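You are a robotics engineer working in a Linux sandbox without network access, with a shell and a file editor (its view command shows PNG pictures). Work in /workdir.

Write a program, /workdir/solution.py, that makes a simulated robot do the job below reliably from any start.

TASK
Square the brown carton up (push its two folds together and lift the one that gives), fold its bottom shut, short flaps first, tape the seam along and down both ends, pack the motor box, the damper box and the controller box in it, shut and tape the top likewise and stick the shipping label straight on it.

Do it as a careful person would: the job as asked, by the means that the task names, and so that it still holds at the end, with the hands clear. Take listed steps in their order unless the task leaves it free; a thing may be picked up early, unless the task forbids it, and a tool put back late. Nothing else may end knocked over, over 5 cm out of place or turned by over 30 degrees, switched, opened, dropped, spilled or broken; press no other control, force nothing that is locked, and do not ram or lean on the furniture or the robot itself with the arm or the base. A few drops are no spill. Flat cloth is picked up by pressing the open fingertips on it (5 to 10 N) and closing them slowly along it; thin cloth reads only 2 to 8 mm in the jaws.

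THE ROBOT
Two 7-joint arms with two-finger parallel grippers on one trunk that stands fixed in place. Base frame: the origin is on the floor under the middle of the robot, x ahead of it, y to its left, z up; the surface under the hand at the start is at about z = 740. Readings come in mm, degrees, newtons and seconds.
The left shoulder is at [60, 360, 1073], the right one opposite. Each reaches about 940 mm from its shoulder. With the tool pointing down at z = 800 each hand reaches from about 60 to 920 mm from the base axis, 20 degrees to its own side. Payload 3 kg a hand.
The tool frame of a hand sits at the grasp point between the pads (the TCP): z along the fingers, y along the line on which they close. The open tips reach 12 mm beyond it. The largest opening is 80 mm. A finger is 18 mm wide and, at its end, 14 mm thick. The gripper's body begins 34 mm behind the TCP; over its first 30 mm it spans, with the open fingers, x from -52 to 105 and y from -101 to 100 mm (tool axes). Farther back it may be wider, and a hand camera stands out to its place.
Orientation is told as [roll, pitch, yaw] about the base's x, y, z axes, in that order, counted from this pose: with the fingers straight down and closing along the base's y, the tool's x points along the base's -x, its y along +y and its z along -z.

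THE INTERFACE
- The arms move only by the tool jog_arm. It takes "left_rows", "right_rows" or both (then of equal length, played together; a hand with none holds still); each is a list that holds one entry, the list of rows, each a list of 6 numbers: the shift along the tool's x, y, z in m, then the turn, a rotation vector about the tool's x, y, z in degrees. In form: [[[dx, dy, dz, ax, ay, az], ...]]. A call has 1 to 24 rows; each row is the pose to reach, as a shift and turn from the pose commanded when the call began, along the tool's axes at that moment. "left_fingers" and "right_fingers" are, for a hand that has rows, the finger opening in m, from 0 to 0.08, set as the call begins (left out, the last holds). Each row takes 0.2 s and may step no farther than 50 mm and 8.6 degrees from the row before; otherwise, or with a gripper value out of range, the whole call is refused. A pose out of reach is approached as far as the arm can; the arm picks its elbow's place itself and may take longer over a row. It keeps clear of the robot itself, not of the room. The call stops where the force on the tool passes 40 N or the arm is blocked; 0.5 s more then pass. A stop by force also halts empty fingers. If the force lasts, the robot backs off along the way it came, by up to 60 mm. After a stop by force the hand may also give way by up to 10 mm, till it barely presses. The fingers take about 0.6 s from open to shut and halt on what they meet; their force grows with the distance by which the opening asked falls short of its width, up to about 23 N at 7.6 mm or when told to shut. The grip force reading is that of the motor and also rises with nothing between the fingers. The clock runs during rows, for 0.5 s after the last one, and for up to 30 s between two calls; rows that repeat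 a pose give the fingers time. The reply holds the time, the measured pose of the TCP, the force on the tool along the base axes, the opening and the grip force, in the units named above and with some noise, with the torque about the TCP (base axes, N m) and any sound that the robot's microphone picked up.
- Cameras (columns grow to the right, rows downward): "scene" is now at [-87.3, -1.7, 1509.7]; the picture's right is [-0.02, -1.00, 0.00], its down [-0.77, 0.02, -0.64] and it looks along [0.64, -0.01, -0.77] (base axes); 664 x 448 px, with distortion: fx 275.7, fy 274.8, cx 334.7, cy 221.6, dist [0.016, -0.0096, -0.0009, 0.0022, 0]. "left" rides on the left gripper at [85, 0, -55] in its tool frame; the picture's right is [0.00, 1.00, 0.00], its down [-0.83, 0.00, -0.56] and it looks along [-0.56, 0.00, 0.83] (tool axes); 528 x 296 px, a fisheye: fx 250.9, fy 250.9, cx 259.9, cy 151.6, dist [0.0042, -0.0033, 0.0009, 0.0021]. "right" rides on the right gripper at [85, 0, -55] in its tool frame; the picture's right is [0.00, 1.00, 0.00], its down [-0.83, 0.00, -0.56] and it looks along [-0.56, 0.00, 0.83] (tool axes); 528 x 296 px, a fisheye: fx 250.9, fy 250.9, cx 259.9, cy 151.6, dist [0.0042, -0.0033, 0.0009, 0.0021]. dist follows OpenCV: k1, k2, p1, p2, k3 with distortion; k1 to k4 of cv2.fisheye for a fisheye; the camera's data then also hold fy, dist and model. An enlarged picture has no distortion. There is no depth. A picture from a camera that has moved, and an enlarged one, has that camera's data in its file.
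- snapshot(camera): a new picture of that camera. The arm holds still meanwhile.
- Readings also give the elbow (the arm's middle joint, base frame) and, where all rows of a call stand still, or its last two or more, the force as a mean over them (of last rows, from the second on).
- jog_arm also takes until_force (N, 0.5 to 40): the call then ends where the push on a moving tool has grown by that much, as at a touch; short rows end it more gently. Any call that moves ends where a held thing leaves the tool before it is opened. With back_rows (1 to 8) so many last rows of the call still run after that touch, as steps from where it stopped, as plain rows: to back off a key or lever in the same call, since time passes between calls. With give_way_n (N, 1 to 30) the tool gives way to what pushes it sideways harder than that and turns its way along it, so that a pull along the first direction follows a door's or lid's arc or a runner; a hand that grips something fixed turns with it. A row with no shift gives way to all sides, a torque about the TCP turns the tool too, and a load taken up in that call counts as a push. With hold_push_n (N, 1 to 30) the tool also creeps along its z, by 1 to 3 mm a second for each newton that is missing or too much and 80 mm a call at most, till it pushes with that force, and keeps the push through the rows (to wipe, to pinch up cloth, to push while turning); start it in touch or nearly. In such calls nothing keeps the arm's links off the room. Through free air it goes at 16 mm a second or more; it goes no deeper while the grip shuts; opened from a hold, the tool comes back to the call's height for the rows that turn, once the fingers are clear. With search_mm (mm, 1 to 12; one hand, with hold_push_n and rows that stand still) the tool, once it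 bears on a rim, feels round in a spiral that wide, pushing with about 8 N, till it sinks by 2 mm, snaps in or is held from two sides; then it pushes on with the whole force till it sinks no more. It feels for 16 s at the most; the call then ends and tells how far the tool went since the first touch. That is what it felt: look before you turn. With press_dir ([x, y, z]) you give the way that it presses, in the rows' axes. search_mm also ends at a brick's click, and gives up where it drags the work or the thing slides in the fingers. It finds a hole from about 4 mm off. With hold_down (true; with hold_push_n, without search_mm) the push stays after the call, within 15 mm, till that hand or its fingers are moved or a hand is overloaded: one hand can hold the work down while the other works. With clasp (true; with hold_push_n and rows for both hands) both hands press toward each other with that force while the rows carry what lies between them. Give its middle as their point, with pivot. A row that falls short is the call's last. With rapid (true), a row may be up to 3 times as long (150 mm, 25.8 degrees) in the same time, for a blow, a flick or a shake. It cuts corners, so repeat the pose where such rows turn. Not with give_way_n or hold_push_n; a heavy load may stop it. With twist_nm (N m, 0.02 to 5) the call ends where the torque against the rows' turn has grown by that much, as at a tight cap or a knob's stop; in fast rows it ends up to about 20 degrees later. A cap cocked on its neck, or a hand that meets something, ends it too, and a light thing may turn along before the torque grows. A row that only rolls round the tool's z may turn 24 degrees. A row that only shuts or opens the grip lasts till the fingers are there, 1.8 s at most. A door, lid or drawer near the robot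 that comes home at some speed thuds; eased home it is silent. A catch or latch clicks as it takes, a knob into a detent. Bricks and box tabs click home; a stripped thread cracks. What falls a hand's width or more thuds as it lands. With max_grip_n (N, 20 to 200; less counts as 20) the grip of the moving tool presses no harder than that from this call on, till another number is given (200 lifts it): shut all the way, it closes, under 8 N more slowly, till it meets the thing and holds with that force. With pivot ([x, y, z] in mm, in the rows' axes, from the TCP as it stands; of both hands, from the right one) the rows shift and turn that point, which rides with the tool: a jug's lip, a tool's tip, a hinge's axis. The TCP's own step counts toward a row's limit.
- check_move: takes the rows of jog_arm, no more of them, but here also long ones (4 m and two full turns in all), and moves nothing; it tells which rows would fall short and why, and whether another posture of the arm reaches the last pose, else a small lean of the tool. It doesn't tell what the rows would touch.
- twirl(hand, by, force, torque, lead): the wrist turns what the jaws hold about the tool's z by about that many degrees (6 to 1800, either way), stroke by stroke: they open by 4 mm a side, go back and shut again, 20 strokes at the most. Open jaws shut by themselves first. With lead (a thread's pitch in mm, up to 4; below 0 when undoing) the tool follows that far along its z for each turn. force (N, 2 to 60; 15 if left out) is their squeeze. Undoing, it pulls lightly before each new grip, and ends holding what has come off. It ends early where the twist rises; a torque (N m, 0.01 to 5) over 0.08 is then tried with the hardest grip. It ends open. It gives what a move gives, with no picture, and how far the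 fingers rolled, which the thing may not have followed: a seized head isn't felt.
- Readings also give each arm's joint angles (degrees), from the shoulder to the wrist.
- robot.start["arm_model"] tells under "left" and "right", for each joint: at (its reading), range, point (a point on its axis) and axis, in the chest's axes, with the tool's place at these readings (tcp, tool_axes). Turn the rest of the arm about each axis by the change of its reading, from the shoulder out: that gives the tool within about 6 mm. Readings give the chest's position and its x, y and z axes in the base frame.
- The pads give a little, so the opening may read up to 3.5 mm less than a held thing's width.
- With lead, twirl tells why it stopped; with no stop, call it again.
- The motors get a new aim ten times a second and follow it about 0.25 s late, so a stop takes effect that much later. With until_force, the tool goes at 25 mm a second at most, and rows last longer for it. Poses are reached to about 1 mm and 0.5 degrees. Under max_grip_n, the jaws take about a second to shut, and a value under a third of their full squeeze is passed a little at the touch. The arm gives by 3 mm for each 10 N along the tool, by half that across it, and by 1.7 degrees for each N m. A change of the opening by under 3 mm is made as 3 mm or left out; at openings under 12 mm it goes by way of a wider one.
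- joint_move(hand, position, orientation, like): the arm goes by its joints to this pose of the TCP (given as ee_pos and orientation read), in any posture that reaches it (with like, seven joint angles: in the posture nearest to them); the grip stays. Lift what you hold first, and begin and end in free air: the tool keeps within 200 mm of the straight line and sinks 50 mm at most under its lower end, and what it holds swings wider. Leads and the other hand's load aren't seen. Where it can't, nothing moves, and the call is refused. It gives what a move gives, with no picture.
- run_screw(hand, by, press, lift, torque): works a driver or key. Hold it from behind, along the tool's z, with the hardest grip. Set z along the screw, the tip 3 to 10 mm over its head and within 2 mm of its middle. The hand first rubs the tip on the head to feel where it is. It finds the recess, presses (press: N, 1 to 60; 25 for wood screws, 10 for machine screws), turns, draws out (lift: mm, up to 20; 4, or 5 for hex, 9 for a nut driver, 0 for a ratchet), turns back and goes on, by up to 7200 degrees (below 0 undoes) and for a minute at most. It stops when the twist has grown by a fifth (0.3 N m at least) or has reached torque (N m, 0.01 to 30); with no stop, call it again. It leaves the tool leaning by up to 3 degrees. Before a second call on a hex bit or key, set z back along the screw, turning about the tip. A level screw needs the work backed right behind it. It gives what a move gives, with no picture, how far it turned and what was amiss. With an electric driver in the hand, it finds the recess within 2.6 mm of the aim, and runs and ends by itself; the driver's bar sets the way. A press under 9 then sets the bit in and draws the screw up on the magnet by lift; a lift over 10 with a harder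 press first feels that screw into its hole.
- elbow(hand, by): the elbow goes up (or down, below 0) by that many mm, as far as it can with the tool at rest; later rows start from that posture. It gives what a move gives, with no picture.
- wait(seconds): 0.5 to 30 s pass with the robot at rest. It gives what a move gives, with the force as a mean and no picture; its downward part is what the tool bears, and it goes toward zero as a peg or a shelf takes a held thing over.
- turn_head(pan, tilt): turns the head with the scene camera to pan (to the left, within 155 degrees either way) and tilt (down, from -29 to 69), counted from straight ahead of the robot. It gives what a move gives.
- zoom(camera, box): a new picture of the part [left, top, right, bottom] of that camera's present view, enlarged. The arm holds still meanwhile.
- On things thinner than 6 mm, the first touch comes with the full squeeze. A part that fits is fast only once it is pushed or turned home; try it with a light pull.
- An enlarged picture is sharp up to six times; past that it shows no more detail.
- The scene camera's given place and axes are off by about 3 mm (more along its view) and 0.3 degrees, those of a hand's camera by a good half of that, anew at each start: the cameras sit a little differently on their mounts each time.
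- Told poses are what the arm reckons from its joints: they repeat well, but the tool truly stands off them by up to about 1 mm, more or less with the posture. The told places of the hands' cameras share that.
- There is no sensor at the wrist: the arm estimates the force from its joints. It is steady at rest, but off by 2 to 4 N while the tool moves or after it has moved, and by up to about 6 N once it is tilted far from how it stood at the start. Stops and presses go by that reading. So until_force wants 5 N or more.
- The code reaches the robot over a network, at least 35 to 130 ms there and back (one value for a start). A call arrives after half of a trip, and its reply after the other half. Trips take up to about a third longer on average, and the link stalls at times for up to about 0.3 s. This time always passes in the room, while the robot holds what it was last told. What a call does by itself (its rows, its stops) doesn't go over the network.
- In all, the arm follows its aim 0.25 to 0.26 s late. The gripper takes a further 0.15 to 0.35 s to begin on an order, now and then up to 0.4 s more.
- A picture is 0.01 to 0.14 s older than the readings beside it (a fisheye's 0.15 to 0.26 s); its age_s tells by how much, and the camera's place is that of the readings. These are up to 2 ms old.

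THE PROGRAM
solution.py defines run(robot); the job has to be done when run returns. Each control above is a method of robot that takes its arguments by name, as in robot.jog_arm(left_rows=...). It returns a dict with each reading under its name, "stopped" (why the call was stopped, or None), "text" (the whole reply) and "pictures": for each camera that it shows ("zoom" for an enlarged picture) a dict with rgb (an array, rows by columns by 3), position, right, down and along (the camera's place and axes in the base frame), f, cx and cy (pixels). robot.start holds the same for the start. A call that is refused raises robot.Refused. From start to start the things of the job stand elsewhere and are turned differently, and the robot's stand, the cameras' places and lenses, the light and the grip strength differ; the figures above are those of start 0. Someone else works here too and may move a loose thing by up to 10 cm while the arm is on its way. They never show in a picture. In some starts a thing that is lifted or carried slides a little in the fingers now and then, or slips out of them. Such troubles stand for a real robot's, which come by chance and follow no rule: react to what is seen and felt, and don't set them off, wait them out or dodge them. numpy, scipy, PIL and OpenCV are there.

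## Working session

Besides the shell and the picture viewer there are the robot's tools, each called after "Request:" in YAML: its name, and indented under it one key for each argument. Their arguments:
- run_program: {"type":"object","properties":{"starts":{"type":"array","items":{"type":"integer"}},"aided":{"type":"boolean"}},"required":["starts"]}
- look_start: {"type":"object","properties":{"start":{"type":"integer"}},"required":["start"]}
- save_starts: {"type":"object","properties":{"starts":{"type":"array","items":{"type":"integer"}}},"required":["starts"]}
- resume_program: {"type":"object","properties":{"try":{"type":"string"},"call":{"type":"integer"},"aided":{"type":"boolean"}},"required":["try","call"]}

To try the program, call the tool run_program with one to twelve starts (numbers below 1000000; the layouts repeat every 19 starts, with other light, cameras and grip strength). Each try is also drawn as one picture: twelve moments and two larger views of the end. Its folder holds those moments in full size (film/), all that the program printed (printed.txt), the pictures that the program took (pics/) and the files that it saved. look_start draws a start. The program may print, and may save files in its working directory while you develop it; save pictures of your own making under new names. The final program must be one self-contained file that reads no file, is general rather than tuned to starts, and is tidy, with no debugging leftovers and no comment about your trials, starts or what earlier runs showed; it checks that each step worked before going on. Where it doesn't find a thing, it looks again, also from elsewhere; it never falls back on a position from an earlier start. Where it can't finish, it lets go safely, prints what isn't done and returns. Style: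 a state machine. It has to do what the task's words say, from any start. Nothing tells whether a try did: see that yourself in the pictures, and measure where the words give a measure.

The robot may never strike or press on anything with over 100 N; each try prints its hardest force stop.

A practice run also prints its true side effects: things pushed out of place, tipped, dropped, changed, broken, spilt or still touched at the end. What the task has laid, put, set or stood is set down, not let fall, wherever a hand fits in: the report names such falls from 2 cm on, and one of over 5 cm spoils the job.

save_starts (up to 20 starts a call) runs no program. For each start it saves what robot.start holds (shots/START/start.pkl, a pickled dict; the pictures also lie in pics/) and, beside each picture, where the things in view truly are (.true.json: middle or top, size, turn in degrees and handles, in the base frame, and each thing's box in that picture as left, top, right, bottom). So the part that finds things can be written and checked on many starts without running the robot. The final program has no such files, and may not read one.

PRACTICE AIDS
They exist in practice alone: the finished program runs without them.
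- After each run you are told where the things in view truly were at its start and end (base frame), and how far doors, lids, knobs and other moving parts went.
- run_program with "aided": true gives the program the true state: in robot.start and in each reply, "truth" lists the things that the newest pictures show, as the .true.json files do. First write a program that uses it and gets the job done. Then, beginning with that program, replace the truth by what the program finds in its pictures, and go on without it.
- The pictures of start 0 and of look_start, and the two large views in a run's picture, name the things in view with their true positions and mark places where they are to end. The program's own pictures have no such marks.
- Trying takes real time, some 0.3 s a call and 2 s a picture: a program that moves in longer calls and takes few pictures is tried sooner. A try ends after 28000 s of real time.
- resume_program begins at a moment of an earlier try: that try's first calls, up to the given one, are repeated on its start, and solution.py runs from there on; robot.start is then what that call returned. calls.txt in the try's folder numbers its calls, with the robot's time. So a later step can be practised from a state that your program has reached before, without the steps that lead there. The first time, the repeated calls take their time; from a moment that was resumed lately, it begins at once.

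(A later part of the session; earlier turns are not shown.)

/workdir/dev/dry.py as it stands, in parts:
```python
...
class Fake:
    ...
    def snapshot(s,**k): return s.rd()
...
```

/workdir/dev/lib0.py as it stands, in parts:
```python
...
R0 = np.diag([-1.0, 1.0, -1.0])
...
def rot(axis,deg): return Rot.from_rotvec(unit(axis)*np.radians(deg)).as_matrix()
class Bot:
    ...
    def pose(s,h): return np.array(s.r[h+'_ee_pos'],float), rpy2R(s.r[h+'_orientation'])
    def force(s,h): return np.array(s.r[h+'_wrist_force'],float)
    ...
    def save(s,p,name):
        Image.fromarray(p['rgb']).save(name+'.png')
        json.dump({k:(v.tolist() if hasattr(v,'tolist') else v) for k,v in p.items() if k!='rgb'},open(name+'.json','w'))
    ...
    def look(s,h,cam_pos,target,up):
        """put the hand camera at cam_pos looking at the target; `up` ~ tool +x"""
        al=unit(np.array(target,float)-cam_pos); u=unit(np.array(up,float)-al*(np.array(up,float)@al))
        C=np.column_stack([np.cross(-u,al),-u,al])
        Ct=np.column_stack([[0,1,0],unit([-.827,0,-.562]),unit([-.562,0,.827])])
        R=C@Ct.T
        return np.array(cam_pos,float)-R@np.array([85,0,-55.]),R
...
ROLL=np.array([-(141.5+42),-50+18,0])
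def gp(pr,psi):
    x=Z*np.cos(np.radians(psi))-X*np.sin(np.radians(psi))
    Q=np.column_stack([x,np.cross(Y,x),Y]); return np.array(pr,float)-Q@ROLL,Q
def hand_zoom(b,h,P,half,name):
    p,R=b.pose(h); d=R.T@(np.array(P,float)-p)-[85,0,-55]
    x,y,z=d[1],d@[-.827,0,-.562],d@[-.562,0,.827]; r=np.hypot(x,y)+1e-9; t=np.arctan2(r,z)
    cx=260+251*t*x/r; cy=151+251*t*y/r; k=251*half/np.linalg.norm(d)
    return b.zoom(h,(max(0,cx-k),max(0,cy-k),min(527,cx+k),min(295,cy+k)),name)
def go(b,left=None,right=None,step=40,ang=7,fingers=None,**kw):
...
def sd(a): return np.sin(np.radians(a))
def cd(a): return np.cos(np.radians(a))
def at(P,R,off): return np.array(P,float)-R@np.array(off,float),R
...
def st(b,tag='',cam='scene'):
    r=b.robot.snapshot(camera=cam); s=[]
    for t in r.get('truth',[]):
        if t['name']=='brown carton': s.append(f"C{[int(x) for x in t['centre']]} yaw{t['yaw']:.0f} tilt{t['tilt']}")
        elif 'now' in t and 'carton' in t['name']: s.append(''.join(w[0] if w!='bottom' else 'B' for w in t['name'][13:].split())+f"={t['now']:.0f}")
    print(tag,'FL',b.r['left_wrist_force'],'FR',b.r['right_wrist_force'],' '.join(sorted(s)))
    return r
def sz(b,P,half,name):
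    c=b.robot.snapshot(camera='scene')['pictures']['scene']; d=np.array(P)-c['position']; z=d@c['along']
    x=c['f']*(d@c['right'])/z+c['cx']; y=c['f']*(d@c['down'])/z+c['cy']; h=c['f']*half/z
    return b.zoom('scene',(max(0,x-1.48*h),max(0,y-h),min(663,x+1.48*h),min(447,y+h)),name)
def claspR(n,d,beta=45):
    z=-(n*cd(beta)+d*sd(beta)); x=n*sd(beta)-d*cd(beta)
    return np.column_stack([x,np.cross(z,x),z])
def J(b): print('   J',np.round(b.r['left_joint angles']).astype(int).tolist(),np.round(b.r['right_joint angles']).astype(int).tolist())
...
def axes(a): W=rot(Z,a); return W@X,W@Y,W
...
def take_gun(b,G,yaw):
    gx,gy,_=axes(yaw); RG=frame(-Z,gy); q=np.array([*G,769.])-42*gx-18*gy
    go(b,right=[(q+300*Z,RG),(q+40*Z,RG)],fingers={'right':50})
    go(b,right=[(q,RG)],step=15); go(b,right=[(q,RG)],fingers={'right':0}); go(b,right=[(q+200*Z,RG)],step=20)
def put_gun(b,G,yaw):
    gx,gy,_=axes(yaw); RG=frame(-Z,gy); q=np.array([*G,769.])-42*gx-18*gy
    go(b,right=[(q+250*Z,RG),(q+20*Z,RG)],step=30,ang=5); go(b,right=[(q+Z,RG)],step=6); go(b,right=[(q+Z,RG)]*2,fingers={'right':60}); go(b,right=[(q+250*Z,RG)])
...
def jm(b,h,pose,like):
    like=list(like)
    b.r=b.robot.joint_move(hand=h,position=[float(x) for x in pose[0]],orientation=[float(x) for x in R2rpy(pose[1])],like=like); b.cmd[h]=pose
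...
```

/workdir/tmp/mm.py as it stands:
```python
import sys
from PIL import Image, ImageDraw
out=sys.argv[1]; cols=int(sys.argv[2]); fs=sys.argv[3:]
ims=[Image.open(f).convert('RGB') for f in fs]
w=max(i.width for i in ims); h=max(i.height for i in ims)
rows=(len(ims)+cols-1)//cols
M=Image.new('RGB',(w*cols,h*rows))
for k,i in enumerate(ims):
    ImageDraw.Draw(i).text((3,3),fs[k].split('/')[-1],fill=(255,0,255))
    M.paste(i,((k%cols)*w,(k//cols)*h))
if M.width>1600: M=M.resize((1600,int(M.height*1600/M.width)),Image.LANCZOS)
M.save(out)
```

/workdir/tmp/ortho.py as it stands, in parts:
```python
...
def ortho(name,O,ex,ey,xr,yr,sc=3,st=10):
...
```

View /workdir/tmp/o.png

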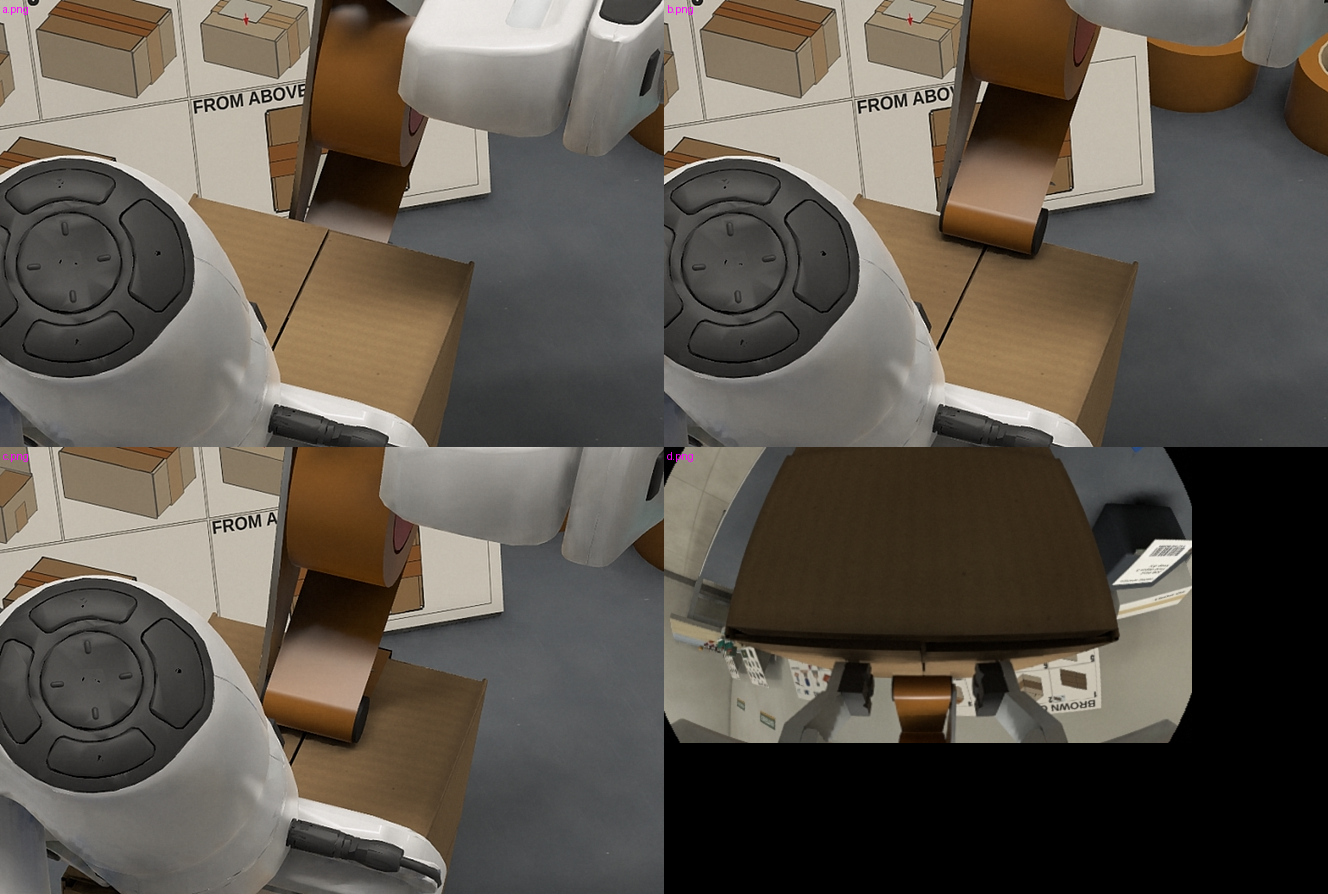

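```bash
cd /workdir; python - <<'E'
import sys; sys.path.insert(0,'tmp')
from ortho import *
a=np.radians(5); gx=[np.cos(a),np.sin(a),0]; gy=[-np.sin(a),np.cos(a),0]
ims=[ortho(f'runs/012_start17/gz{i}',[499,-628,z],gx,gy,(-170,180),(-80,80),sc=2.2,st=10) for i,z in ((0,794),(1,794),(2,794),(3,794),(4,794),(5,794))]
cv2.imwrite('tmp/o.png',np.vstack([np.hstack(ims[i:i+2]) for i in (0,2,4)]))
E
```

```text
(no output)
```

View /workdir/tmp/o.png

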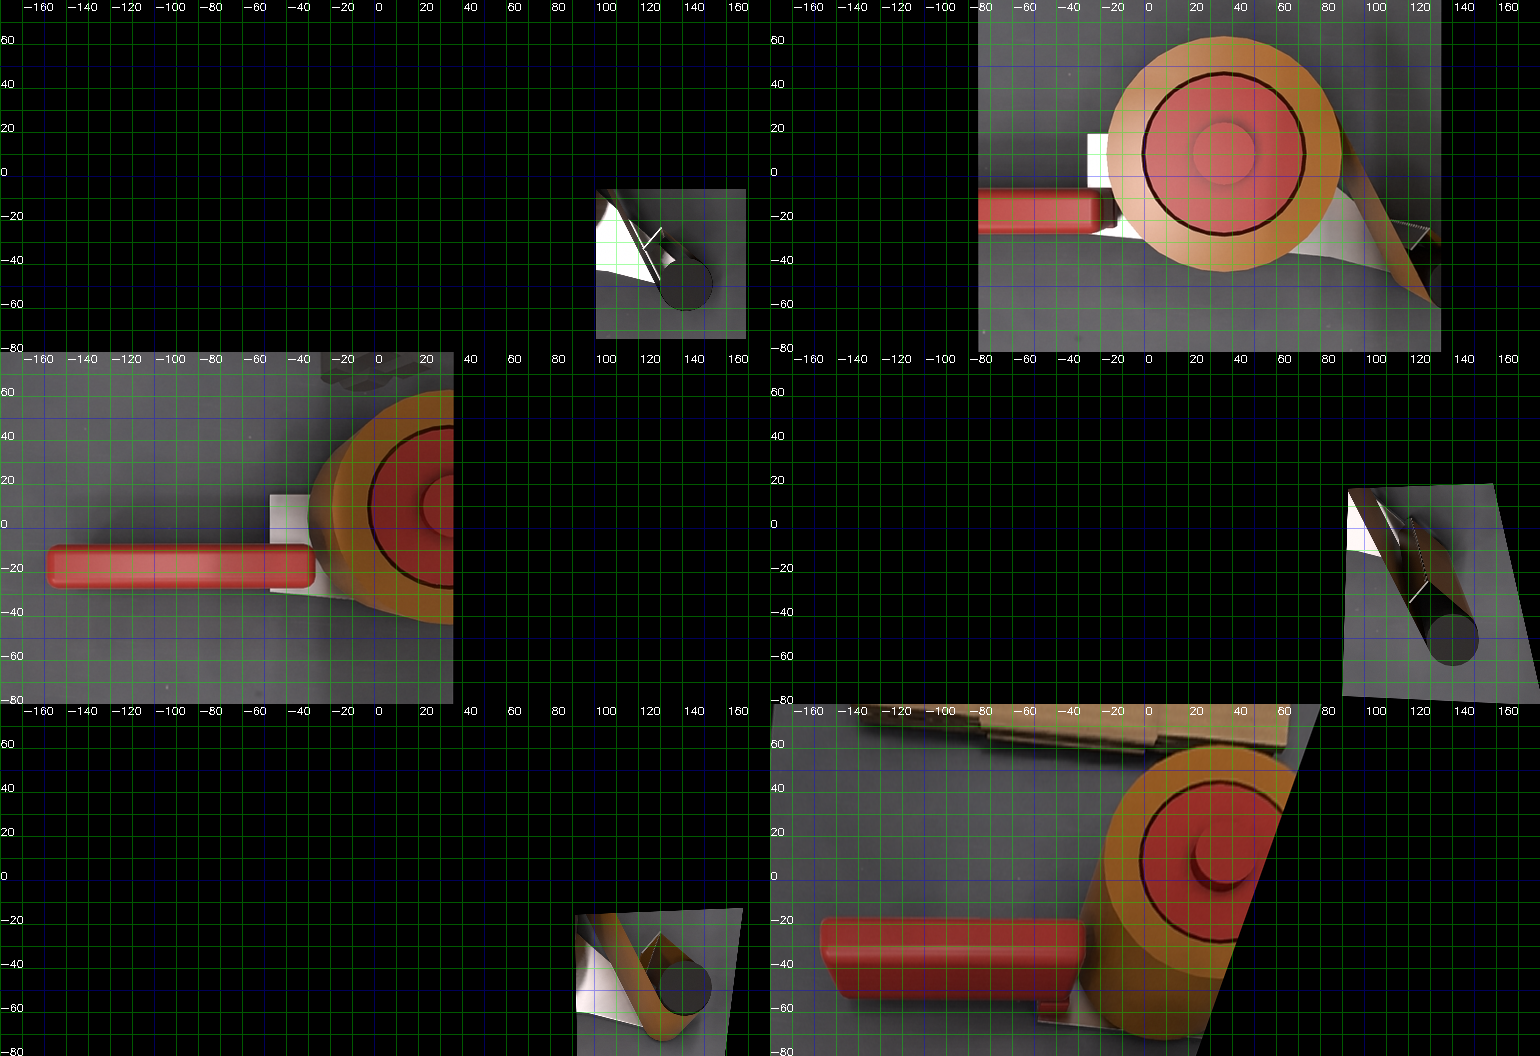

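```bash
cd /workdir; cat >> dev/lib0.py <<'E'
def tape(b,M,a,tail=60):
    e,n,W=axes(a)
    d=W@np.array([cd(140),sd(140),0]); L=lambda z: at(M-65*e+z*Z,claspR(d,Z,55),[7.3,0,11.3])
    def G(x,z,psi=0):
        p,Q=gp([x,0,z],psi); return M+W@p,W@Q
    def rd(tag):
        f=W.T@b.force('right'); p,R=b.pose('right'); q=W.T@(p+R@ROLL-M)
        print(tag,'F',f.round(1),'roller',q.round(1),'w',b.r['right_grip_width'],'FL',b.r['left_wrist_force'])
    go(b,left=[L(140),L(70)],fingers={'left':76}); go(b,left=[L(-4)],step=6); st(b,'hold'); J(b)
    p,R=b.cmd['right']
    go(b,right=[(p+100*Z,R),G(150,70)],step=30,ang=5); go(b,right=[G(135,-tail)],step=20); J(b)
    go(b,right=[G(120,-tail)],step=4); rd('wall')
    go(b,right=[G(120,-2)],step=5); rd('up')
    go(b,right=[G(118,6),G(114,10),G(105,9)],step=3); rd('edge')
    go(b,right=[G(55,9)],step=5); rd('top')
    F=lambda y,z: at(M+30*e+n*y+z*Z,claspR(n,Z,55),[7.3,0,11.3])
    go(b,left=[L(30),F(120,60),F(64,20)],fingers={'left':60}); go(b,left=[F(64,-5)],step=4)
    go(b,right=[G(0,8,24),G(-70,7,50),G(-112,7,50)],step=6,ang=3); rd(50)
    go(b,right=[G(-121,7,50),G(-126,2,50),G(-127,-6,50),G(-123,-10,50),G(-119,-14,50)],step=3); rd('edge')
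    go(b,right=[G(-119,-tail,50)],step=5); rd('down'); J(b)
    go(b,right=[G(-150,-tail,50),G(-170,-20,40),G(-170,60,25),G(-120,120,0)],step=8); st(b,'off')
    q,Q=b.cmd['left']; go(b,left=[(q+100*Z+60*n,Q)],step=20)
E
cat > dev/t.py <<'E'
def run(robot):
    np.set_printoptions(suppress=True)
    b=Bot(robot)
    M=np.array([589,-223,843.5]); a=15
    go(b,right=[([560,-600,1080],rot(Z,60)@R0)]); take_gun(b,[600,-656],11)
    jm(b,'left',([450,-150,1080],rot(Z,-25)@R0),[30,10,20,120,0,50,20])
    tape(b,M,a)
    put_gun(b,[603,-654],11)
    go(b,left=[([450,150,1150],rot(Z,-60)@R0)]); st(b,'clear')
    sz(b,M-30*Z,130,'a')
E
python dev/dry.py 5; cat dev/lib0.py dev/t.py > solution.py;  tail -1 runs/054_start5/calls.txt
```

```text
DRY line [7] left q6 (21, 6)
DRY line [7] left q6 (17, 12)
DRY line [7] right margin 18 row 20/24 [-13, 49, 0, 52, 47, 124, 36] sw 0 zmin 1028
wall F [0. 0. 0.] roller [120.   0. -60.] w 80 FL [0, 0, 0]
up F [0. 0. 0.] roller [120.   0.  -2.] w 80 FL [0, 0, 0]
edge F [0. 0. 0.] roller [105.   0.   9.] w 80 FL [0, 0, 0]
top F [0. 0. 0.] roller [55.  0.  9.] w 80 FL [0, 0, 0]
DRY line [7] left JUMP (109, 4, [32, 38, 14, 104, -54, 7, 48], [66, 36, -15, 105, 55, 7, -47])
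DRY line [7] left q6 (7, 2)
DRY line [7] gap ((99, 'AB', 'BT'), 10)
DRY line [7] left q6 (19, 6)
DRY line [7] gap ((99, 'AB', 'BT'), 0)
DRY line [7] gap ((97, 'AB', 'BT'), 11)
50 F [0. 0. 0.] roller [-112.    0.    7.] w 80 FL [0, 0, 0]
edge F [0. 0. 0.] roller [-119.    0.  -14.] w 80 FL [0, 0, 0]
down F [0. 0. 0.] roller [-119.    0.  -60.] w 80 FL [0, 0, 0]
DRY line [7] left q6 (20, 0)
271 539.8 s jog_arm/workdir/dev/dry.py:38: UserWarning: Gimbal lock detected. Setting third angle to zero since it is not possible to uniquely determine all angles.
  return s.rd()
```

Request:
resume_program:
  try: "054_start5"
  call: 271
  aided: true

```text
start 5: the program ran to its end; ended at 628 s after 36 calls; force stops 0; side effects: none; picture: runs/055_start5/film.png
truly, at the start (base frame, mm): brown carton middle [605.0, -264.0, 742.0], turned -85.0 degrees; motor box middle [489.0, -48.0, 765.0], turned 121.0 degrees; brown carton inside top [561.0, -268.0, 818.0], turned -85.0 degrees; damper box middle [478.0, 47.0, 757.0], turned 40.0 degrees; controller box middle [583.0, 98.0, 755.0], turned 84.0 degrees; shipping label middle [697.0, -33.0, 815.0], turned -106.0 degrees; brown carton back bottom flap middle [529.0, -421.0, 751.0], turned to 0.0 degrees (shut 90.0, open 0.0); brown carton back wall middle [618.0, -414.0, 751.0], turned to 178.0 degrees (shut 90.0, open 0.0); brown carton front bottom flap middle [517.0, -272.0, 742.0], turned to 0.0 degrees (shut 90.0, open 0.0); landing cloth middle [545.0, 239.0, 760.0], its own corners [[571.0, 339.0, 741.0], [606.0, 260.0, 756.0], [576.0, 188.0, 782.0], [428.0, 276.0, 741.0]], 23% lying open; brown carton left bottom flap middle [518.0, -236.0, 748.0], turned to 0.0 degrees (shut 90.0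, open 0.0); brown carton back top flap middle [706.0, -406.0, 751.0], turned to 0.0 degrees (shut 90.0, open 0.0); brown carton left wall middle [603.0, -229.0, 748.0], turned to 2.0 degrees (shut 90.0, open 0.0); brown carton front top flap middle [694.0, -257.0, 742.0], turned to 0.0 degrees (shut 90.0, open 0.0); label feeder middle [723.0, -40.0, 777.0], turned -106.0 degrees; brown carton left top flap middle [687.0, -222.0, 748.0], turned to 0.0 degrees (shut 90.0, open 0.0)
truly, at the end (base frame, mm): brown carton middle [609.0, -297.0, 792.0], turned -165.0 degrees; brown carton inside top [590.0, -223.0, 748.0], turned -165.0 degrees; damper box middle [583.0, -199.0, 761.0], turned 14.0 degrees; controller box middle [595.0, -247.0, 808.0], turned 105.0 degrees; shipping label middle [694.0, -22.0, 815.0], turned -112.0 degrees; red tape gun middle [603.0, -654.0, 769.0], turned 11.0 degrees; spinner cap middle [725.0, -905.0, 751.0], turned -90.0 degrees; landing cloth middle [545.0, 239.0, 760.0], its own corners [[571.0, 339.0, 741.0], [606.0, 260.0, 756.0], [576.0, 188.0, 782.0], [428.0, 276.0, 741.0]], 23% lying open; spare tape roll middle [895.0, -705.0, 764.0], turned -90.0 degrees; knurled shaft nut middle [725.0, -985.0, 747.0], turned -90.0 degrees
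truly, parts that move: brown carton back bottom flap turns from 90 (shut) to 0 (open) degrees: 0 at the start, 0 to 90.1 on the way, 90 at the end; brown carton back wall turns from 90 (shut) to 0 (open) degrees: 178 at the start, 90.6 to 178 on the way, 90.6 at the end; brown carton front bottom flap turns from 90 (shut) to 0 (open) degrees: 0 at the start, 0 to 90.2 on the way, 90 at the end; brown carton left bottom flap turns from 90 (shut) to 0 (open) degrees: 0 at the start, 0 to 89.9 on the way, 89.7 at the end; brown carton back top flap turns from 90 (shut) to 0 (open) degrees: 0 at the start, -39 to 90.3 on the way, 90.3 at the end; brown carton left wall turns from 90 (shut) to 0 (open) degrees: 2 at the start, 2 to 89.4 on the way, 89.4 at the end; brown carton front top flap turns from 90 (shut) to 0 (open) degrees: 0 at the start, -39.1 to 90.3 on the way, 90.3 at the end; brown carton left top flap turns from 90 (shut) to 0 (open) degrees: 0 at the start, 0 to 166.7 on the way, 90 at the end
hold FL [-0.2, -0.7, 14.4] FR [0.3, 0.2, -3.1] C[609, -297, 792] yaw-165 tilt90 bBf=90 btf=89 bw=91 fBf=90 ftf=88 lBf=90 ltf=90 rBf=90 rtf=90 rw=89
   J [64, 45, -15, 96, -36, 11, 64] [20, 25, -57, 114, 26, 54, -61]
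   J [64, 45, -15, 96, -36, 12, 64] [8, 61, -20, 65, 94, 113, 54]
wall F [ 3.1 -2.  -6.3] roller [126.4   0.  -60.4] w 21.8 FL [-2.4, 1.3, 14.5]
NOTE ['heard: rip, snap, rip, rip']
up F [ 3.  -1.9 -7. ] roller [125.9  -0.9  -2.4] w 21.8 FL [-2.4, 1.3, 14.5]
NOTE ['heard: rip']
edge F [ 1.7 -1.6  3.7] roller [106.9   0.4  13.4] w 21.8 FL [-2.1, 0.7, 14.3]
NOTE ['heard: rip, rip']
top F [ 1.1 -2.4  5.4] roller [55.6  0.3 13.2] w 21.8 FL [-1.9, 0.5, 14.1]
NOTE ['heard: rip, rip']
NOTE ['heard: rip, rip, rip, rip']
NOTE ['heard: rip']
50 F [ 0.4 -3.4  0.7] roller [-108.9    0.9    9.4] w 22.5 FL [-3.4, 2.9, 17.9]
NOTE ['heard: rip']
edge F [-7.6 -1.1 -4.5] roller [-124.1    1.3  -18.5] w 21.8 FL [-3.3, 3.0, 18.2]
NOTE ['heard: rip, snap, rip']
down F [-5.8 -2.2 -4.5] roller [-123.4    1.2  -63.9] w 22.1 FL [-3.2, 2.1, 17.6]
   J [1, 56, 44, 99, -36, 13, -20] [14, 20, -34, 146, 59, 108, -40]
NOTE ['heard: snap']
off FL [-3.5, 2.0, 18.3] FR [-1.9, -3.5, -6.4] C[609, -297, 792] yaw-165 tilt90 bBf=90 btf=90 bw=91 fBf=90 ftf=90 lBf=90 ltf=90 lw=89 rBf=90 rtf=90
clear FL [0.9, -1.0, 0.0] FR [0.4, -0.6, -0.1] C[609, -297, 792] yaw-165 tilt90
```

View /workdir/runs/055_start5/a.png

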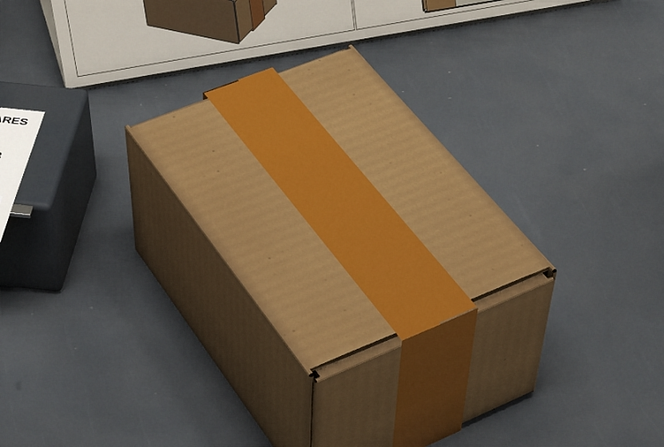

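```bash
cd /workdir; for r in 039 040 041 042 043; do echo == $r; grep -v "^   J" runs/${r}_start5/printed.txt | cut -c1-110; done; tail -38 runs/055_start5/calls.txt | tr '\n' ';'
```

```text
== 039
hold FL [0.4, -0.6, 13.2] FR [-0.6, -0.2, -4.7] C[599, -309, 866] yaw17 tilt90 bBf=88 btf=3 bw=91 fBf=87 ftf=-
NOTE ['heard: rip']
wall FL [-0.5, -1.4, 11.0] FR [4.8, -1.4, -5.3] C[598, -309, 867] yaw17 tilt90 bBf=90 btf=2 bw=92 fBf=89 ftf=-
NOTE ['heard: rip']
mid FL [0.1, -2.2, 10.0] FR [0.1, -3.4, -4.9] C[599, -309, 866] yaw17 tilt90 bBf=90 btf=2 bw=92 fBf=90 ftf=-0 
NOTE ['heard: snap, rip']
hold FL [-3.1, -0.7, 14.4] FR [-1.2, -3.4, -2.2] C[599, -309, 866] yaw17 tilt90 bBf=89 btf=2 bw=92 fBf=89 lBf=
NOTE ['heard: rip, rip']
NOTE ['heard: rip, rip, rip']
NOTE ['heard: rip']
end FL [-3.5, -0.4, 13.7] FR [1.1, -3.9, -4.0] C[599, -309, 866] yaw17 tilt90 bBf=90 btf=2 bw=92 fBf=90 lBf=90
edge FL [-3.2, -1.2, 13.5] FR [-0.8, -3.2, -5.2] C[599, -309, 866] yaw17 tilt90 bBf=90 btf=2 bw=92 fBf=90 lBf=
down FL [-2.5, -1.6, 12.9] FR [-0.6, -3.4, -5.5] C[599, -309, 866] yaw17 tilt90 bBf=90 btf=2 bw=92 fBf=90 lBf=
42 t 283.9 FL [-2.7, -0.8, 13.1] FR [-2.5, -3.8, -6.8]
NOTE ['heard: snap']
36 t 285.7 FL [-2.6, -1.2, 13.4] FR [-1.8, -4.8, -7.0]
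30 t 287.5 FL [-2.6, -0.9, 13.1] FR [-2.3, -3.1, -7.4]
24 t 289.3 FL [-2.7, -0.6, 13.3] FR [-5.1, -3.1, -7.2]
off FL [-2.1, -0.1, 12.1] FR [-0.6, -1.9, -6.8] C[600, -309, 866] yaw17 tilt90 bBf=90 btf=2 bw=92 fBf=90 lBf=9
== 040
clear FL [1.6, -2.5, 0.4] FR [0.4, 0.7, -0.1] bBf=90 bw=92 fBf=90 ftf=1 lBf=90 lw=88
SHORT ['right hand out of reach, approached as far as the arm can: row 7 (row 7: the arm is stretched; short b
STOP None
 t 309.8 | l [452.3, 149.3, 1146.6] [0.0, 0.5, -59.9] F[-1.0, -1.1, 0.7] w60.3 | r [673.7, -516.0, 982.0] [28.
 FL [-1.0, -1.1, 0.7] FR [0.4, 0.1, -0.7] C[600, -309, 866] yaw17 tilt90 bBf=90 fBf=90 ftf=1 lBf=90 lw=88 rBf=
== 041
free F [-2.3 -2.  -5.2] roller [134.6   0.8 -64.8] w 21.8 L 12.9
126 F [ 0.5 -1.9 -7. ] roller [128.2  -0.3 -65.3] w 21.8 L 12.9
122 F [ 3.3 -1.4 -6.7] roller [ 1.275e+02 -1.000e-01 -6.540e+01] w 21.8 L 13.0
118 F [ 5.  -2.1 -5.9] roller [125.7   0.  -65.3] w 22.1 L 13.0
114 F [ 5.3 -1.7 -4.9] roller [121.6   0.  -64.8] w 22.3 L 12.9
NOTE ['heard: rip, rip']
up F [ 4.  -2.8 -7.9] roller [ 1.201e+02  1.000e-01 -1.200e+00] w 22.5 L 13.5
NOTE ['heard: rip']
20 F [ 1.2 -3.  -4.1] roller [116.2   0.7   6. ] w 22.5 L 13.1
40 F [ 0.9 -2.2 -6.5] roller [115.6   0.2   6.8] w 22.5 L 13.2
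60 F [ 0.9 -2.6 -5.8] roller [115.    0.2   8.4] w 22.3 L 13.1
80 F [ 1.3 -2.6 -5.1] roller [114.3   0.2   9.1] w 22.3 L 13.2
(100, 10) F [ 0.7 -3.3  0.2] roller [98.9  0.5 12.3] w 21.8 L 13.2
NOTE ['heard: rip']
(85, 9) F [ 0.6 -2.7  2.9] roller [85.   0.9 12.1] w 21.8 L 12.7
NOTE ['heard: rip']
(70, 8) F [ 0.8 -3.4  5.7] roller [69.8  0.9 12.2] w 21.8 L 12.7
NOTE ['heard: rip']
(55, 8) F [ 0.1 -2.3  5.6] roller [54.9  0.7 12.2] w 21.8 L 12.8
hold FL [-2.5, 0.6, 16.0] FR [0.7, -3.5, 6.0] bBf=90 btf=1 bw=92 fBf=90 ftf=0 lBf=90 ltf=1 lw=88 rtf=-0 rw=88
 F [-0.4 -3.6  6. ] roller [53.8 -0.5 12.1] w 21.8 L 16.0
NOTE ['heard: rip, rip']
24 F [ 2.3 -2.8  7.7] roller [ 4.4  0.5 12.4] w 22.1 L 16.5
NOTE ['heard: rip, rip, rip']
48 F [-0.3 -3.4  0.3] roller [-58.6   0.3   7.2] w 22.7 L 16.4
NOTE ['heard: rip, rip']
48 F [ 1.8 -1.8  0.2] roller [-98.2   0.6   7.2] w 22.7 L 16.5
0 F [-0.4 -1.4  0.5] roller [-110.8    0.8    7.4] w 22.7 L 16.4
20 F [-1.7 -0.9 -1.5] roller [-110.2    0.5    8.3] w 22.5 L 16.4
40 F [-1.6 -1.2 -2.7] roller [-109.1    0.4    9.6] w 22.3 L 16.4
60 F [-1.5 -1.5 -3.2] roller [-108.     0.6   10.5] w 22.3 L 16.2
80 F [-3.1 -2.6  7.9] roller [-103.3    0.5    9.8] w 22.3 L 16.5
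(-113, -10) F [-3.1 -2.   7.6] roller [-107.3    0.9   -1.6] w 23.9 L 16.0
NOTE ['heard: rip']
(-113, -30) F [-3.5 -3.5  9.8] roller [-105.7    1.   -20.2] w 26.7 L 16.1
NOTE ['heard: rip']
(-113, -50) F [-4.2 -3.3 12.4] roller [-102.1   -1.1  -36. ] w 29.2 L 16.4
(-113, -70) F [-3.1 -4.5 16.4] roller [-99.   -2.3 -51.2] w 32.1 L 16.0
NOTE ['heard: rip']
44 F [-2.9 -4.6 14.9] roller [-98.   -1.4 -51.9] w 32.8 L 16.3
40 F [-3.9 -3.1 15.3] roller [-99.   -1.1 -52.6] w 33.8 L 16.2
36 F [-5.  -5.1 16.4] roller [-97.7  -0.5 -51.8] w 34.4 L 15.8
32 F [-4.6 -4.9 18.8] roller [-96.9   0.3 -51.6] w 35.5 L 16.9
off FL [-2.7, -1.0, 16.1] FR [1.7, -1.8, 2.3] bBf=90 btf=1 bw=92 fBf=90 ftf=1 lBf=91 ltf=1 lw=88 rtf=-0 rw=88
NOTE ['heard: snap']
clear FL [1.6, -1.7, -0.6] FR [-0.2, 0.4, -0.1] bBf=90 bw=92 fBf=90 ftf=1 lBf=91 lw=88
== 042
wall F [ 2.9 -1.8 -7.4] roller [125.9  -0.3 -65.3] w 21.8
NOTE ['heard: rip, rip']
up F [ 3.2 -3.6 -6.2] roller [125.2   0.   -2.2] w 21.8
NOTE ['heard: rip']
edge F [-0.8 -3.6  2.2] roller [104.8   0.6  12. ] w 21.8
NOTE ['heard: rip']
top F [ 0.1 -2.7  3.1] roller [54.3  1.1 11.9] w 21.8
NOTE ['heard: rip']
NOTE ['heard: rip, rip']
NOTE ['heard: rip, rip, rip, rip']
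NOTE ['heard: rip']
50 F [ 0.6 -2.9 -0.8] roller [-111.2    0.6    9.9] w 22.3
edge F [-4.9 -2.7 -5.5] roller [-123.7    0.7  -16. ] w 21.8
NOTE ['heard: rip']
down F [-4.3 -2.5 -5.3] roller [-123.4    0.5  -71.5] w 21.8
44 F [-8.8 -1.9 -4.8] roller [-123.5    0.   -70.5] w 21.8
40 F [-16.6  -3.   -0.5] roller [-127.    -0.1  -70.9] w 21.8
36 F [-23.7  -2.9   8.1] roller [-128.8    2.   -68.8] w 22.3
32 F [-27.   -3.1  13.7] roller [-129.6    3.4  -66.8] w 23.1
off FL [0.8, 0.5, 15.2] FR [-0.5, -2.8, -6.5] C[604, -309, 866] yaw19 tilt90 bBf=90 btf=2 bw=92 fBf=90 lBf=90 
NOTE ['heard: snap']
clear FL [0.0, -2.1, 0.0] FR [0.6, 0.5, 0.3] C[605, -310, 866] yaw19 tilt90 bBf=90 bw=92 fBf=90 lBf=90 lw=88
== 043
NOTE ['heard: rip, rip']
down F [-6.6 -3.1 -5.6] roller [-122.8    0.8  -57.4] w 22.1
(-128, -55, 50) F [-0.7 -2.4 -7.1] roller [-129.1   -0.1  -55.2] w 22.1
(-128, -65, 48) F [-1.8 -1.1 -4.5] roller [-128.6    1.2  -65.1] w 22.1
(-128, -75, 46) F [-1.8 -1.9 -6.3] roller [-128.7    0.6  -75.1] w 22.1
(-128, -85, 44) F [-2.8 -2.1 -5.1] roller [-128.9    0.5  -84.4] w 22.1
(-128, -85, 41) F [-11.7  -1.2  -2.5] roller [-132.9    0.6  -84.7] w 22.1
(-128, -85, 38) F [-19.7  -2.5   1.9] roller [-135.9    0.4  -84.1] w 21.8
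(-140, -85, 38) F [-1.2 -2.  -7.3] roller [-141.    -0.1  -84.3] w 21.8
(-160, -85, 30) F [-2.1 -2.6 -6.9] roller [-160.7    0.2  -84.6] w 21.8
(-190, -85, 20) F [-1.9 -2.2 -7.6] roller [-189.6   -0.5  -84.3] w 21.8
NOTE ['heard: snap']
(-220, -85, 10) F [-0.8 -2.3 -6.6] roller [-219.8    0.8  -84.5] w 21.8
270 537.9 s snapshot;271 539.8 s jog_arm;272 542.2 s jog_arm;273 545.7 s jog_arm;274 546.9 s jog_arm;275 548.1 s jog_arm;276 550.6 s jog_arm;277 554.0 s joint_move;278 556.1 s jog_arm;279 559.2 s jog_arm;280 559.3 s snapshot;281 564.8 s jog_arm;282 566.1 s jog_arm;283 568.1 s jog_arm;284 569.5 s jog_arm;285 572.4 s jog_arm;286 574.8 s jog_arm;287 577.3 s jog_arm;288 580.2 s jog_arm;289 582.2 s jog_arm;290 587.5 s jog_arm;291 592.9 s jog_arm;292 594.9 s jog_arm;293 598.2 s jog_arm;294 600.8 s jog_arm;295 606.4 s jog_arm;296 611.2 s jog_arm;297 611.3 s snapshot;298 613.0 s jog_arm;299 618.4 s jog_arm;300 620.6 s jog_arm;301 621.9 s jog_arm;302 623.9 s jog_arm;303 625.9 s jog_arm;304 628.2 s jog_arm;305 628.3 s snapshot;306 628.3 s snapshot;307 628.4 s zoom;
```

```bash
cd /workdir; cat > dev/t.py <<'E'
def run(robot):
    np.set_printoptions(suppress=True)
    b=Bot(robot)
    M=np.array([589,-223,843.5]); a=15; e,n,W=axes(a)
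    Lc=np.array([694,-22,815.]); f=np.array([cd(158),sd(158),0]); s=np.cross(Z,f)
    go(b,left=[b.look('left',Lc+40*f+190*Z+60*f,Lc+20*f,f)]); hand_zoom(b,'left',Lc+10*f,100,'a'); J(b)
    go(b,left=[b.look('left',Lc+230*f+30*Z-100*s,Lc+50*f,f+Z*0-Z)]); hand_zoom(b,'left',Lc+40*f,80,'b'); J(b)
    r=robot.snapshot(camera='left'); print([t for t in r['truth'] if 'label' in t['name']])
    go(b,left=[([450,250,1150],R0)])
    P=M+113*e-50*Z
    go(b,right=[([650,-450,1100],rot(Z,120)@R0),b.look('right',P+70*e-80*n+170*Z,P,e-n)]); hand_zoom(b,'right',P,90,'c'); J(b)
    go(b,right=[([600,-500,1150],rot(Z,70)@R0)]); sz(b,M-113*e-50*Z,90,'d')
E
python dev/dry.py 5; cat dev/lib0.py dev/t.py > solution.py
```

```text
[]
DRY line [9] left JUMP (44, 6, [-46, -37, 58, 142, 53, 58, -30], [16, -23, 1, 143, 9, 51, 4])
DRY line [9] left q6 (21, 1)
```

Request:
resume_program:
  try: "055_start5"
  call: 304
  aided: true

```text
start 5: the program ran to its end; ended at 646 s after 11 calls; force stops 0; side effects: none; picture: runs/056_start5/film.png
truly, at the start (base frame, mm): brown carton middle [605.0, -264.0, 742.0], turned -85.0 degrees; motor box middle [489.0, -48.0, 765.0], turned 121.0 degrees; brown carton inside top [561.0, -268.0, 818.0], turned -85.0 degrees; damper box middle [478.0, 47.0, 757.0], turned 40.0 degrees; controller box middle [583.0, 98.0, 755.0], turned 84.0 degrees; shipping label middle [697.0, -33.0, 815.0], turned -106.0 degrees; brown carton back bottom flap middle [529.0, -421.0, 751.0], turned to 0.0 degrees (shut 90.0, open 0.0); brown carton back wall middle [618.0, -414.0, 751.0], turned to 178.0 degrees (shut 90.0, open 0.0); brown carton front bottom flap middle [517.0, -272.0, 742.0], turned to 0.0 degrees (shut 90.0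, open 0.0); landing cloth middle [545.0, 239.0, 760.0], its own corners [[571.0, 339.0, 741.0], [606.0, 260.0, 756.0], [576.0, 188.0, 782.0], [428.0, 276.0, 741.0]], 23% lying open; brown carton left bottom flap middle [518.0, -236.0, 748.0], turned to 0.0 degrees (shut 90.0, open 0.0); brown carton back top flap middle [706.0, -406.0, 751.0], turned to 0.0 degrees (shut 90.0, open 0.0); brown carton left wall middle [603.0, -229.0, 748.0], turned to 2.0 degrees (shut 90.0, open 0.0); brown carton front top flap middle [694.0, -257.0, 742.0], turned to 0.0 degrees (shut 90.0, open 0.0); label feeder middle [723.0, -40.0, 777.0], turned -106.0 degrees; brown carton left top flap middle [687.0, -222.0, 748.0], turned to 0.0 degrees (shut 90.0, open 0.0)
truly, at the end (base frame, mm): brown carton middle [609.0, -297.0, 792.0], turned -165.0 degrees; shipping label middle [694.0, -22.0, 815.0], turned -112.0 degrees; brown carton front top flap middle [600.0, -260.0, 843.0], turned to 90.3 degrees (shut 90.0, open 0.0); landing cloth middle [545.0, 239.0, 760.0], its own corners [[571.0, 339.0, 741.0], [606.0, 260.0, 756.0], [576.0, 188.0, 782.0], [428.0, 276.0, 741.0]], 23% lying open; red tape gun middle [603.0, -654.0, 769.0], turned 11.0 degrees; brown carton right top flap middle [518.0, -241.0, 839.0], turned to 90.0 degrees (shut 90.0, open 0.0); brown carton back top flap middle [579.0, -186.0, 843.0], turned to 90.3 degrees (shut 90.0, open 0.0)
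truly, parts that move: brown carton back bottom flap turns from 90 (shut) to 0 (open) degrees: 0 at the start, 0 to 90 on the way, 90 at the end; brown carton back wall turns from 90 (shut) to 0 (open) degrees: 178 at the start, 90.6 to 178 on the way, 90.6 at the end; brown carton front bottom flap turns from 90 (shut) to 0 (open) degrees: 0 at the start, 0 to 0 on the way, 0 at the end; brown carton left bottom flap turns from 90 (shut) to 0 (open) degrees: 0 at the start, 0 to 89.7 on the way, 89.7 at the end; brown carton back top flap turns from 90 (shut) to 0 (open) degrees: 0 at the start, 0 to 90.3 on the way, 90.3 at the end; brown carton left wall turns from 90 (shut) to 0 (open) degrees: 2 at the start, 2 to 89.4 on the way, 89.4 at the end; brown carton front top flap turns from 90 (shut) to 0 (open) degrees: 0 at the start, 0 to 90.3 on the way, 90.3 at the end; brown carton left top flap turns from 90 (shut) to 0 (open) degrees: 0 at the start, 0 to 90.1 on the way, 90 at the end
   J [-119, -57, 129, 67, 41, 86, -8] [4, 14, -39, 112, 10, 57, -50]
   J [-120, -28, 140, 127, 110, 48, -104] [4, 14, -39, 112, 10, 57, -50]
[{'name': 'shipping label', 'centre': [694.0, -22.0, 815.0], 'size': [76.0, 114.0, 0.0], 'yaw': -112.0, 'tilt': 0, 'foot_top_z': [814.0, 816.0]}, {'name': 'label feeder', 'centre': [718.0, -31.0, 777.0], 'size': [120.0, 118.0, 75.0], 'yaw': -112.0, 'tilt': 0, 'foot_top_z': [740.0, 815.0]}]
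   J [-121, 35, 145, 134, -20, 77, 34] [23, 31, -11, 101, 9, 45, -142]
```

```bash
cd /workdir; d=$(ls -d runs/* | tail -1); python tmp/mm.py tmp/o.png 2 $d/{a,b,c,d}.png
```

```text
(no output)
```

View /workdir/tmp/o.png

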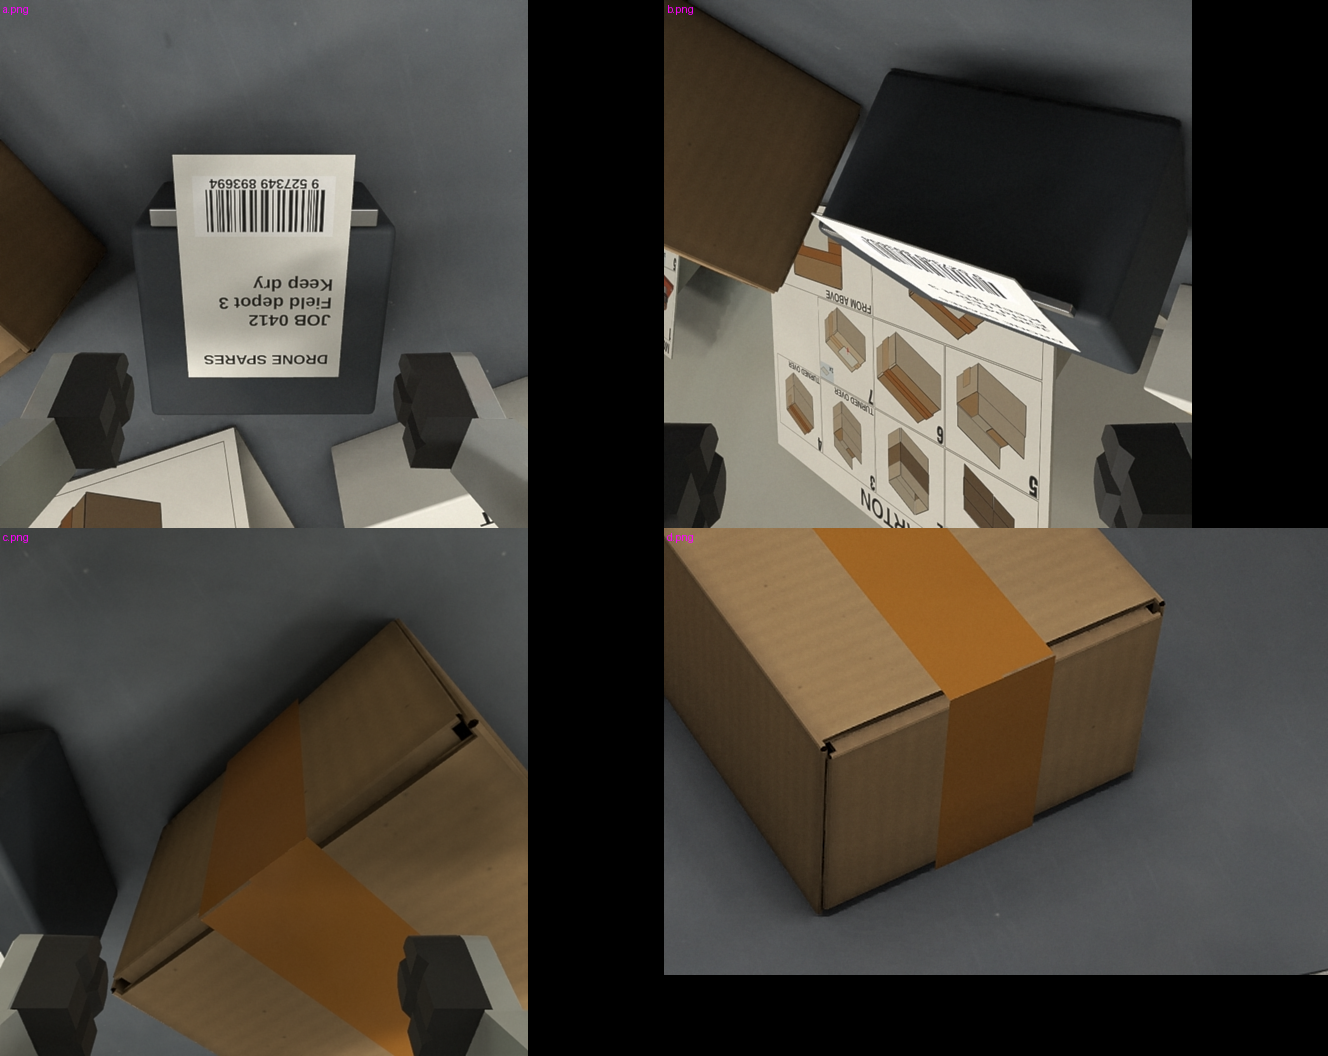

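```bash
cd /workdir; python - <<'E'
from PIL import Image
a=Image.open('runs/056_start5/film.png'); print(a.size); a=a.crop((0,600,1280,1000))
import glob
print(glob.glob('runs/00[1-9]*/*.png')[:30])
a.save('tmp/o.png')
E
grep -h -o '"goal[^,]*,[^]]*]' shots/0/pics/*.true.json | head; python -c "
import json
d=json.load(open('/workdir/shots/0/pics/000_scene.true.json')); print(d.keys())
for t in d['things']:
    if 'label' in t['name'] or 'inside' in t['name'] or t['name']=='brown carton': print(t)"
```

```text
(1280, 1000)
['runs/006_start5/s0.png', 'runs/006_start5/r0.png', 'runs/006_start5/film.png', 'runs/002_start0/z_gun_r.png', 'runs/002_start0/z_sheet_r.png', 'runs/002_start0/z_gun.png', 'runs/002_start0/z_sheet.png', 'runs/002_start0/z_table.png', 'runs/002_start0/z_label.png', 'runs/002_start0/film.png', 'runs/008_start5/fold2.png', 'runs/008_start5/fold.png', 'runs/008_start5/film.png', 'runs/003_start0/gz1.png', 'runs/003_start0/g0.png', 'runs/003_start0/sheet.png', 'runs/003_start0/gz2.png', 'runs/003_start0/g2.png', 'runs/003_start0/sheet3.png', 'runs/003_start0/g1.png', 'runs/003_start0/gz0.png', 'runs/003_start0/sheet2.png', 'runs/003_start0/film.png', 'runs/009_start5/s1.png', 'runs/009_start5/film.png', 'runs/004_start0/frontc.png', 'runs/004_start0/film.png', 'runs/007_start5/s2.png', 'runs/007_start5/r0.png', 'runs/007_start5/film.png']
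dict_keys(['time_s', 'things'])
{'name': 'brown carton', 'centre': [576.0, -64.0, 742.0], 'size': [220.0, 101.0, 4.0], 'yaw': -103.0, 'tilt': 0, 'foot_top_z': [740.0, 743.0]}
{'name': 'brown carton inside', 'top': [532.0, -54.0, 818.0], 'size': [208.0, 138.0], 'yaw': -103.0}
{'name': 'shipping label', 'centre': [680.0, 153.0, 815.0], 'size': [76.0, 114.0, 0.0], 'yaw': -53.0, 'tilt': 0, 'foot_top_z': [814.0, 816.0], 'box': [272, 172, 306, 197]}
{'name': 'label feeder', 'centre': [701.0, 168.0, 777.0], 'size': [120.0, 118.0, 75.0], 'yaw': -53.0, 'tilt': 0, 'foot_top_z': [740.0, 815.0], 'box': [263, 167, 306, 208]}
```

View /workdir/tmp/o.png

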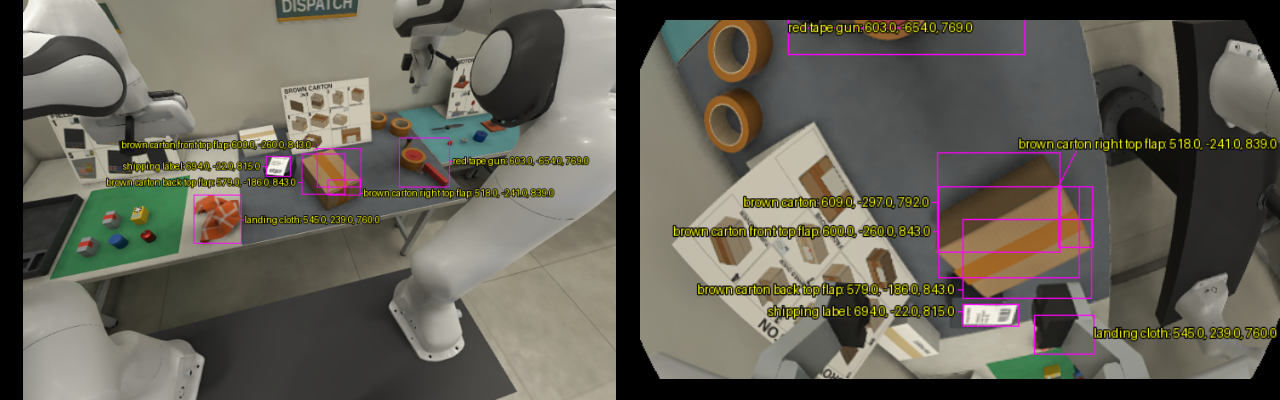

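```bash
cd /workdir; python tmp/mm.py tmp/o.png 3 runs/003_start0/sheet*.png
```

```text
(no output)
```

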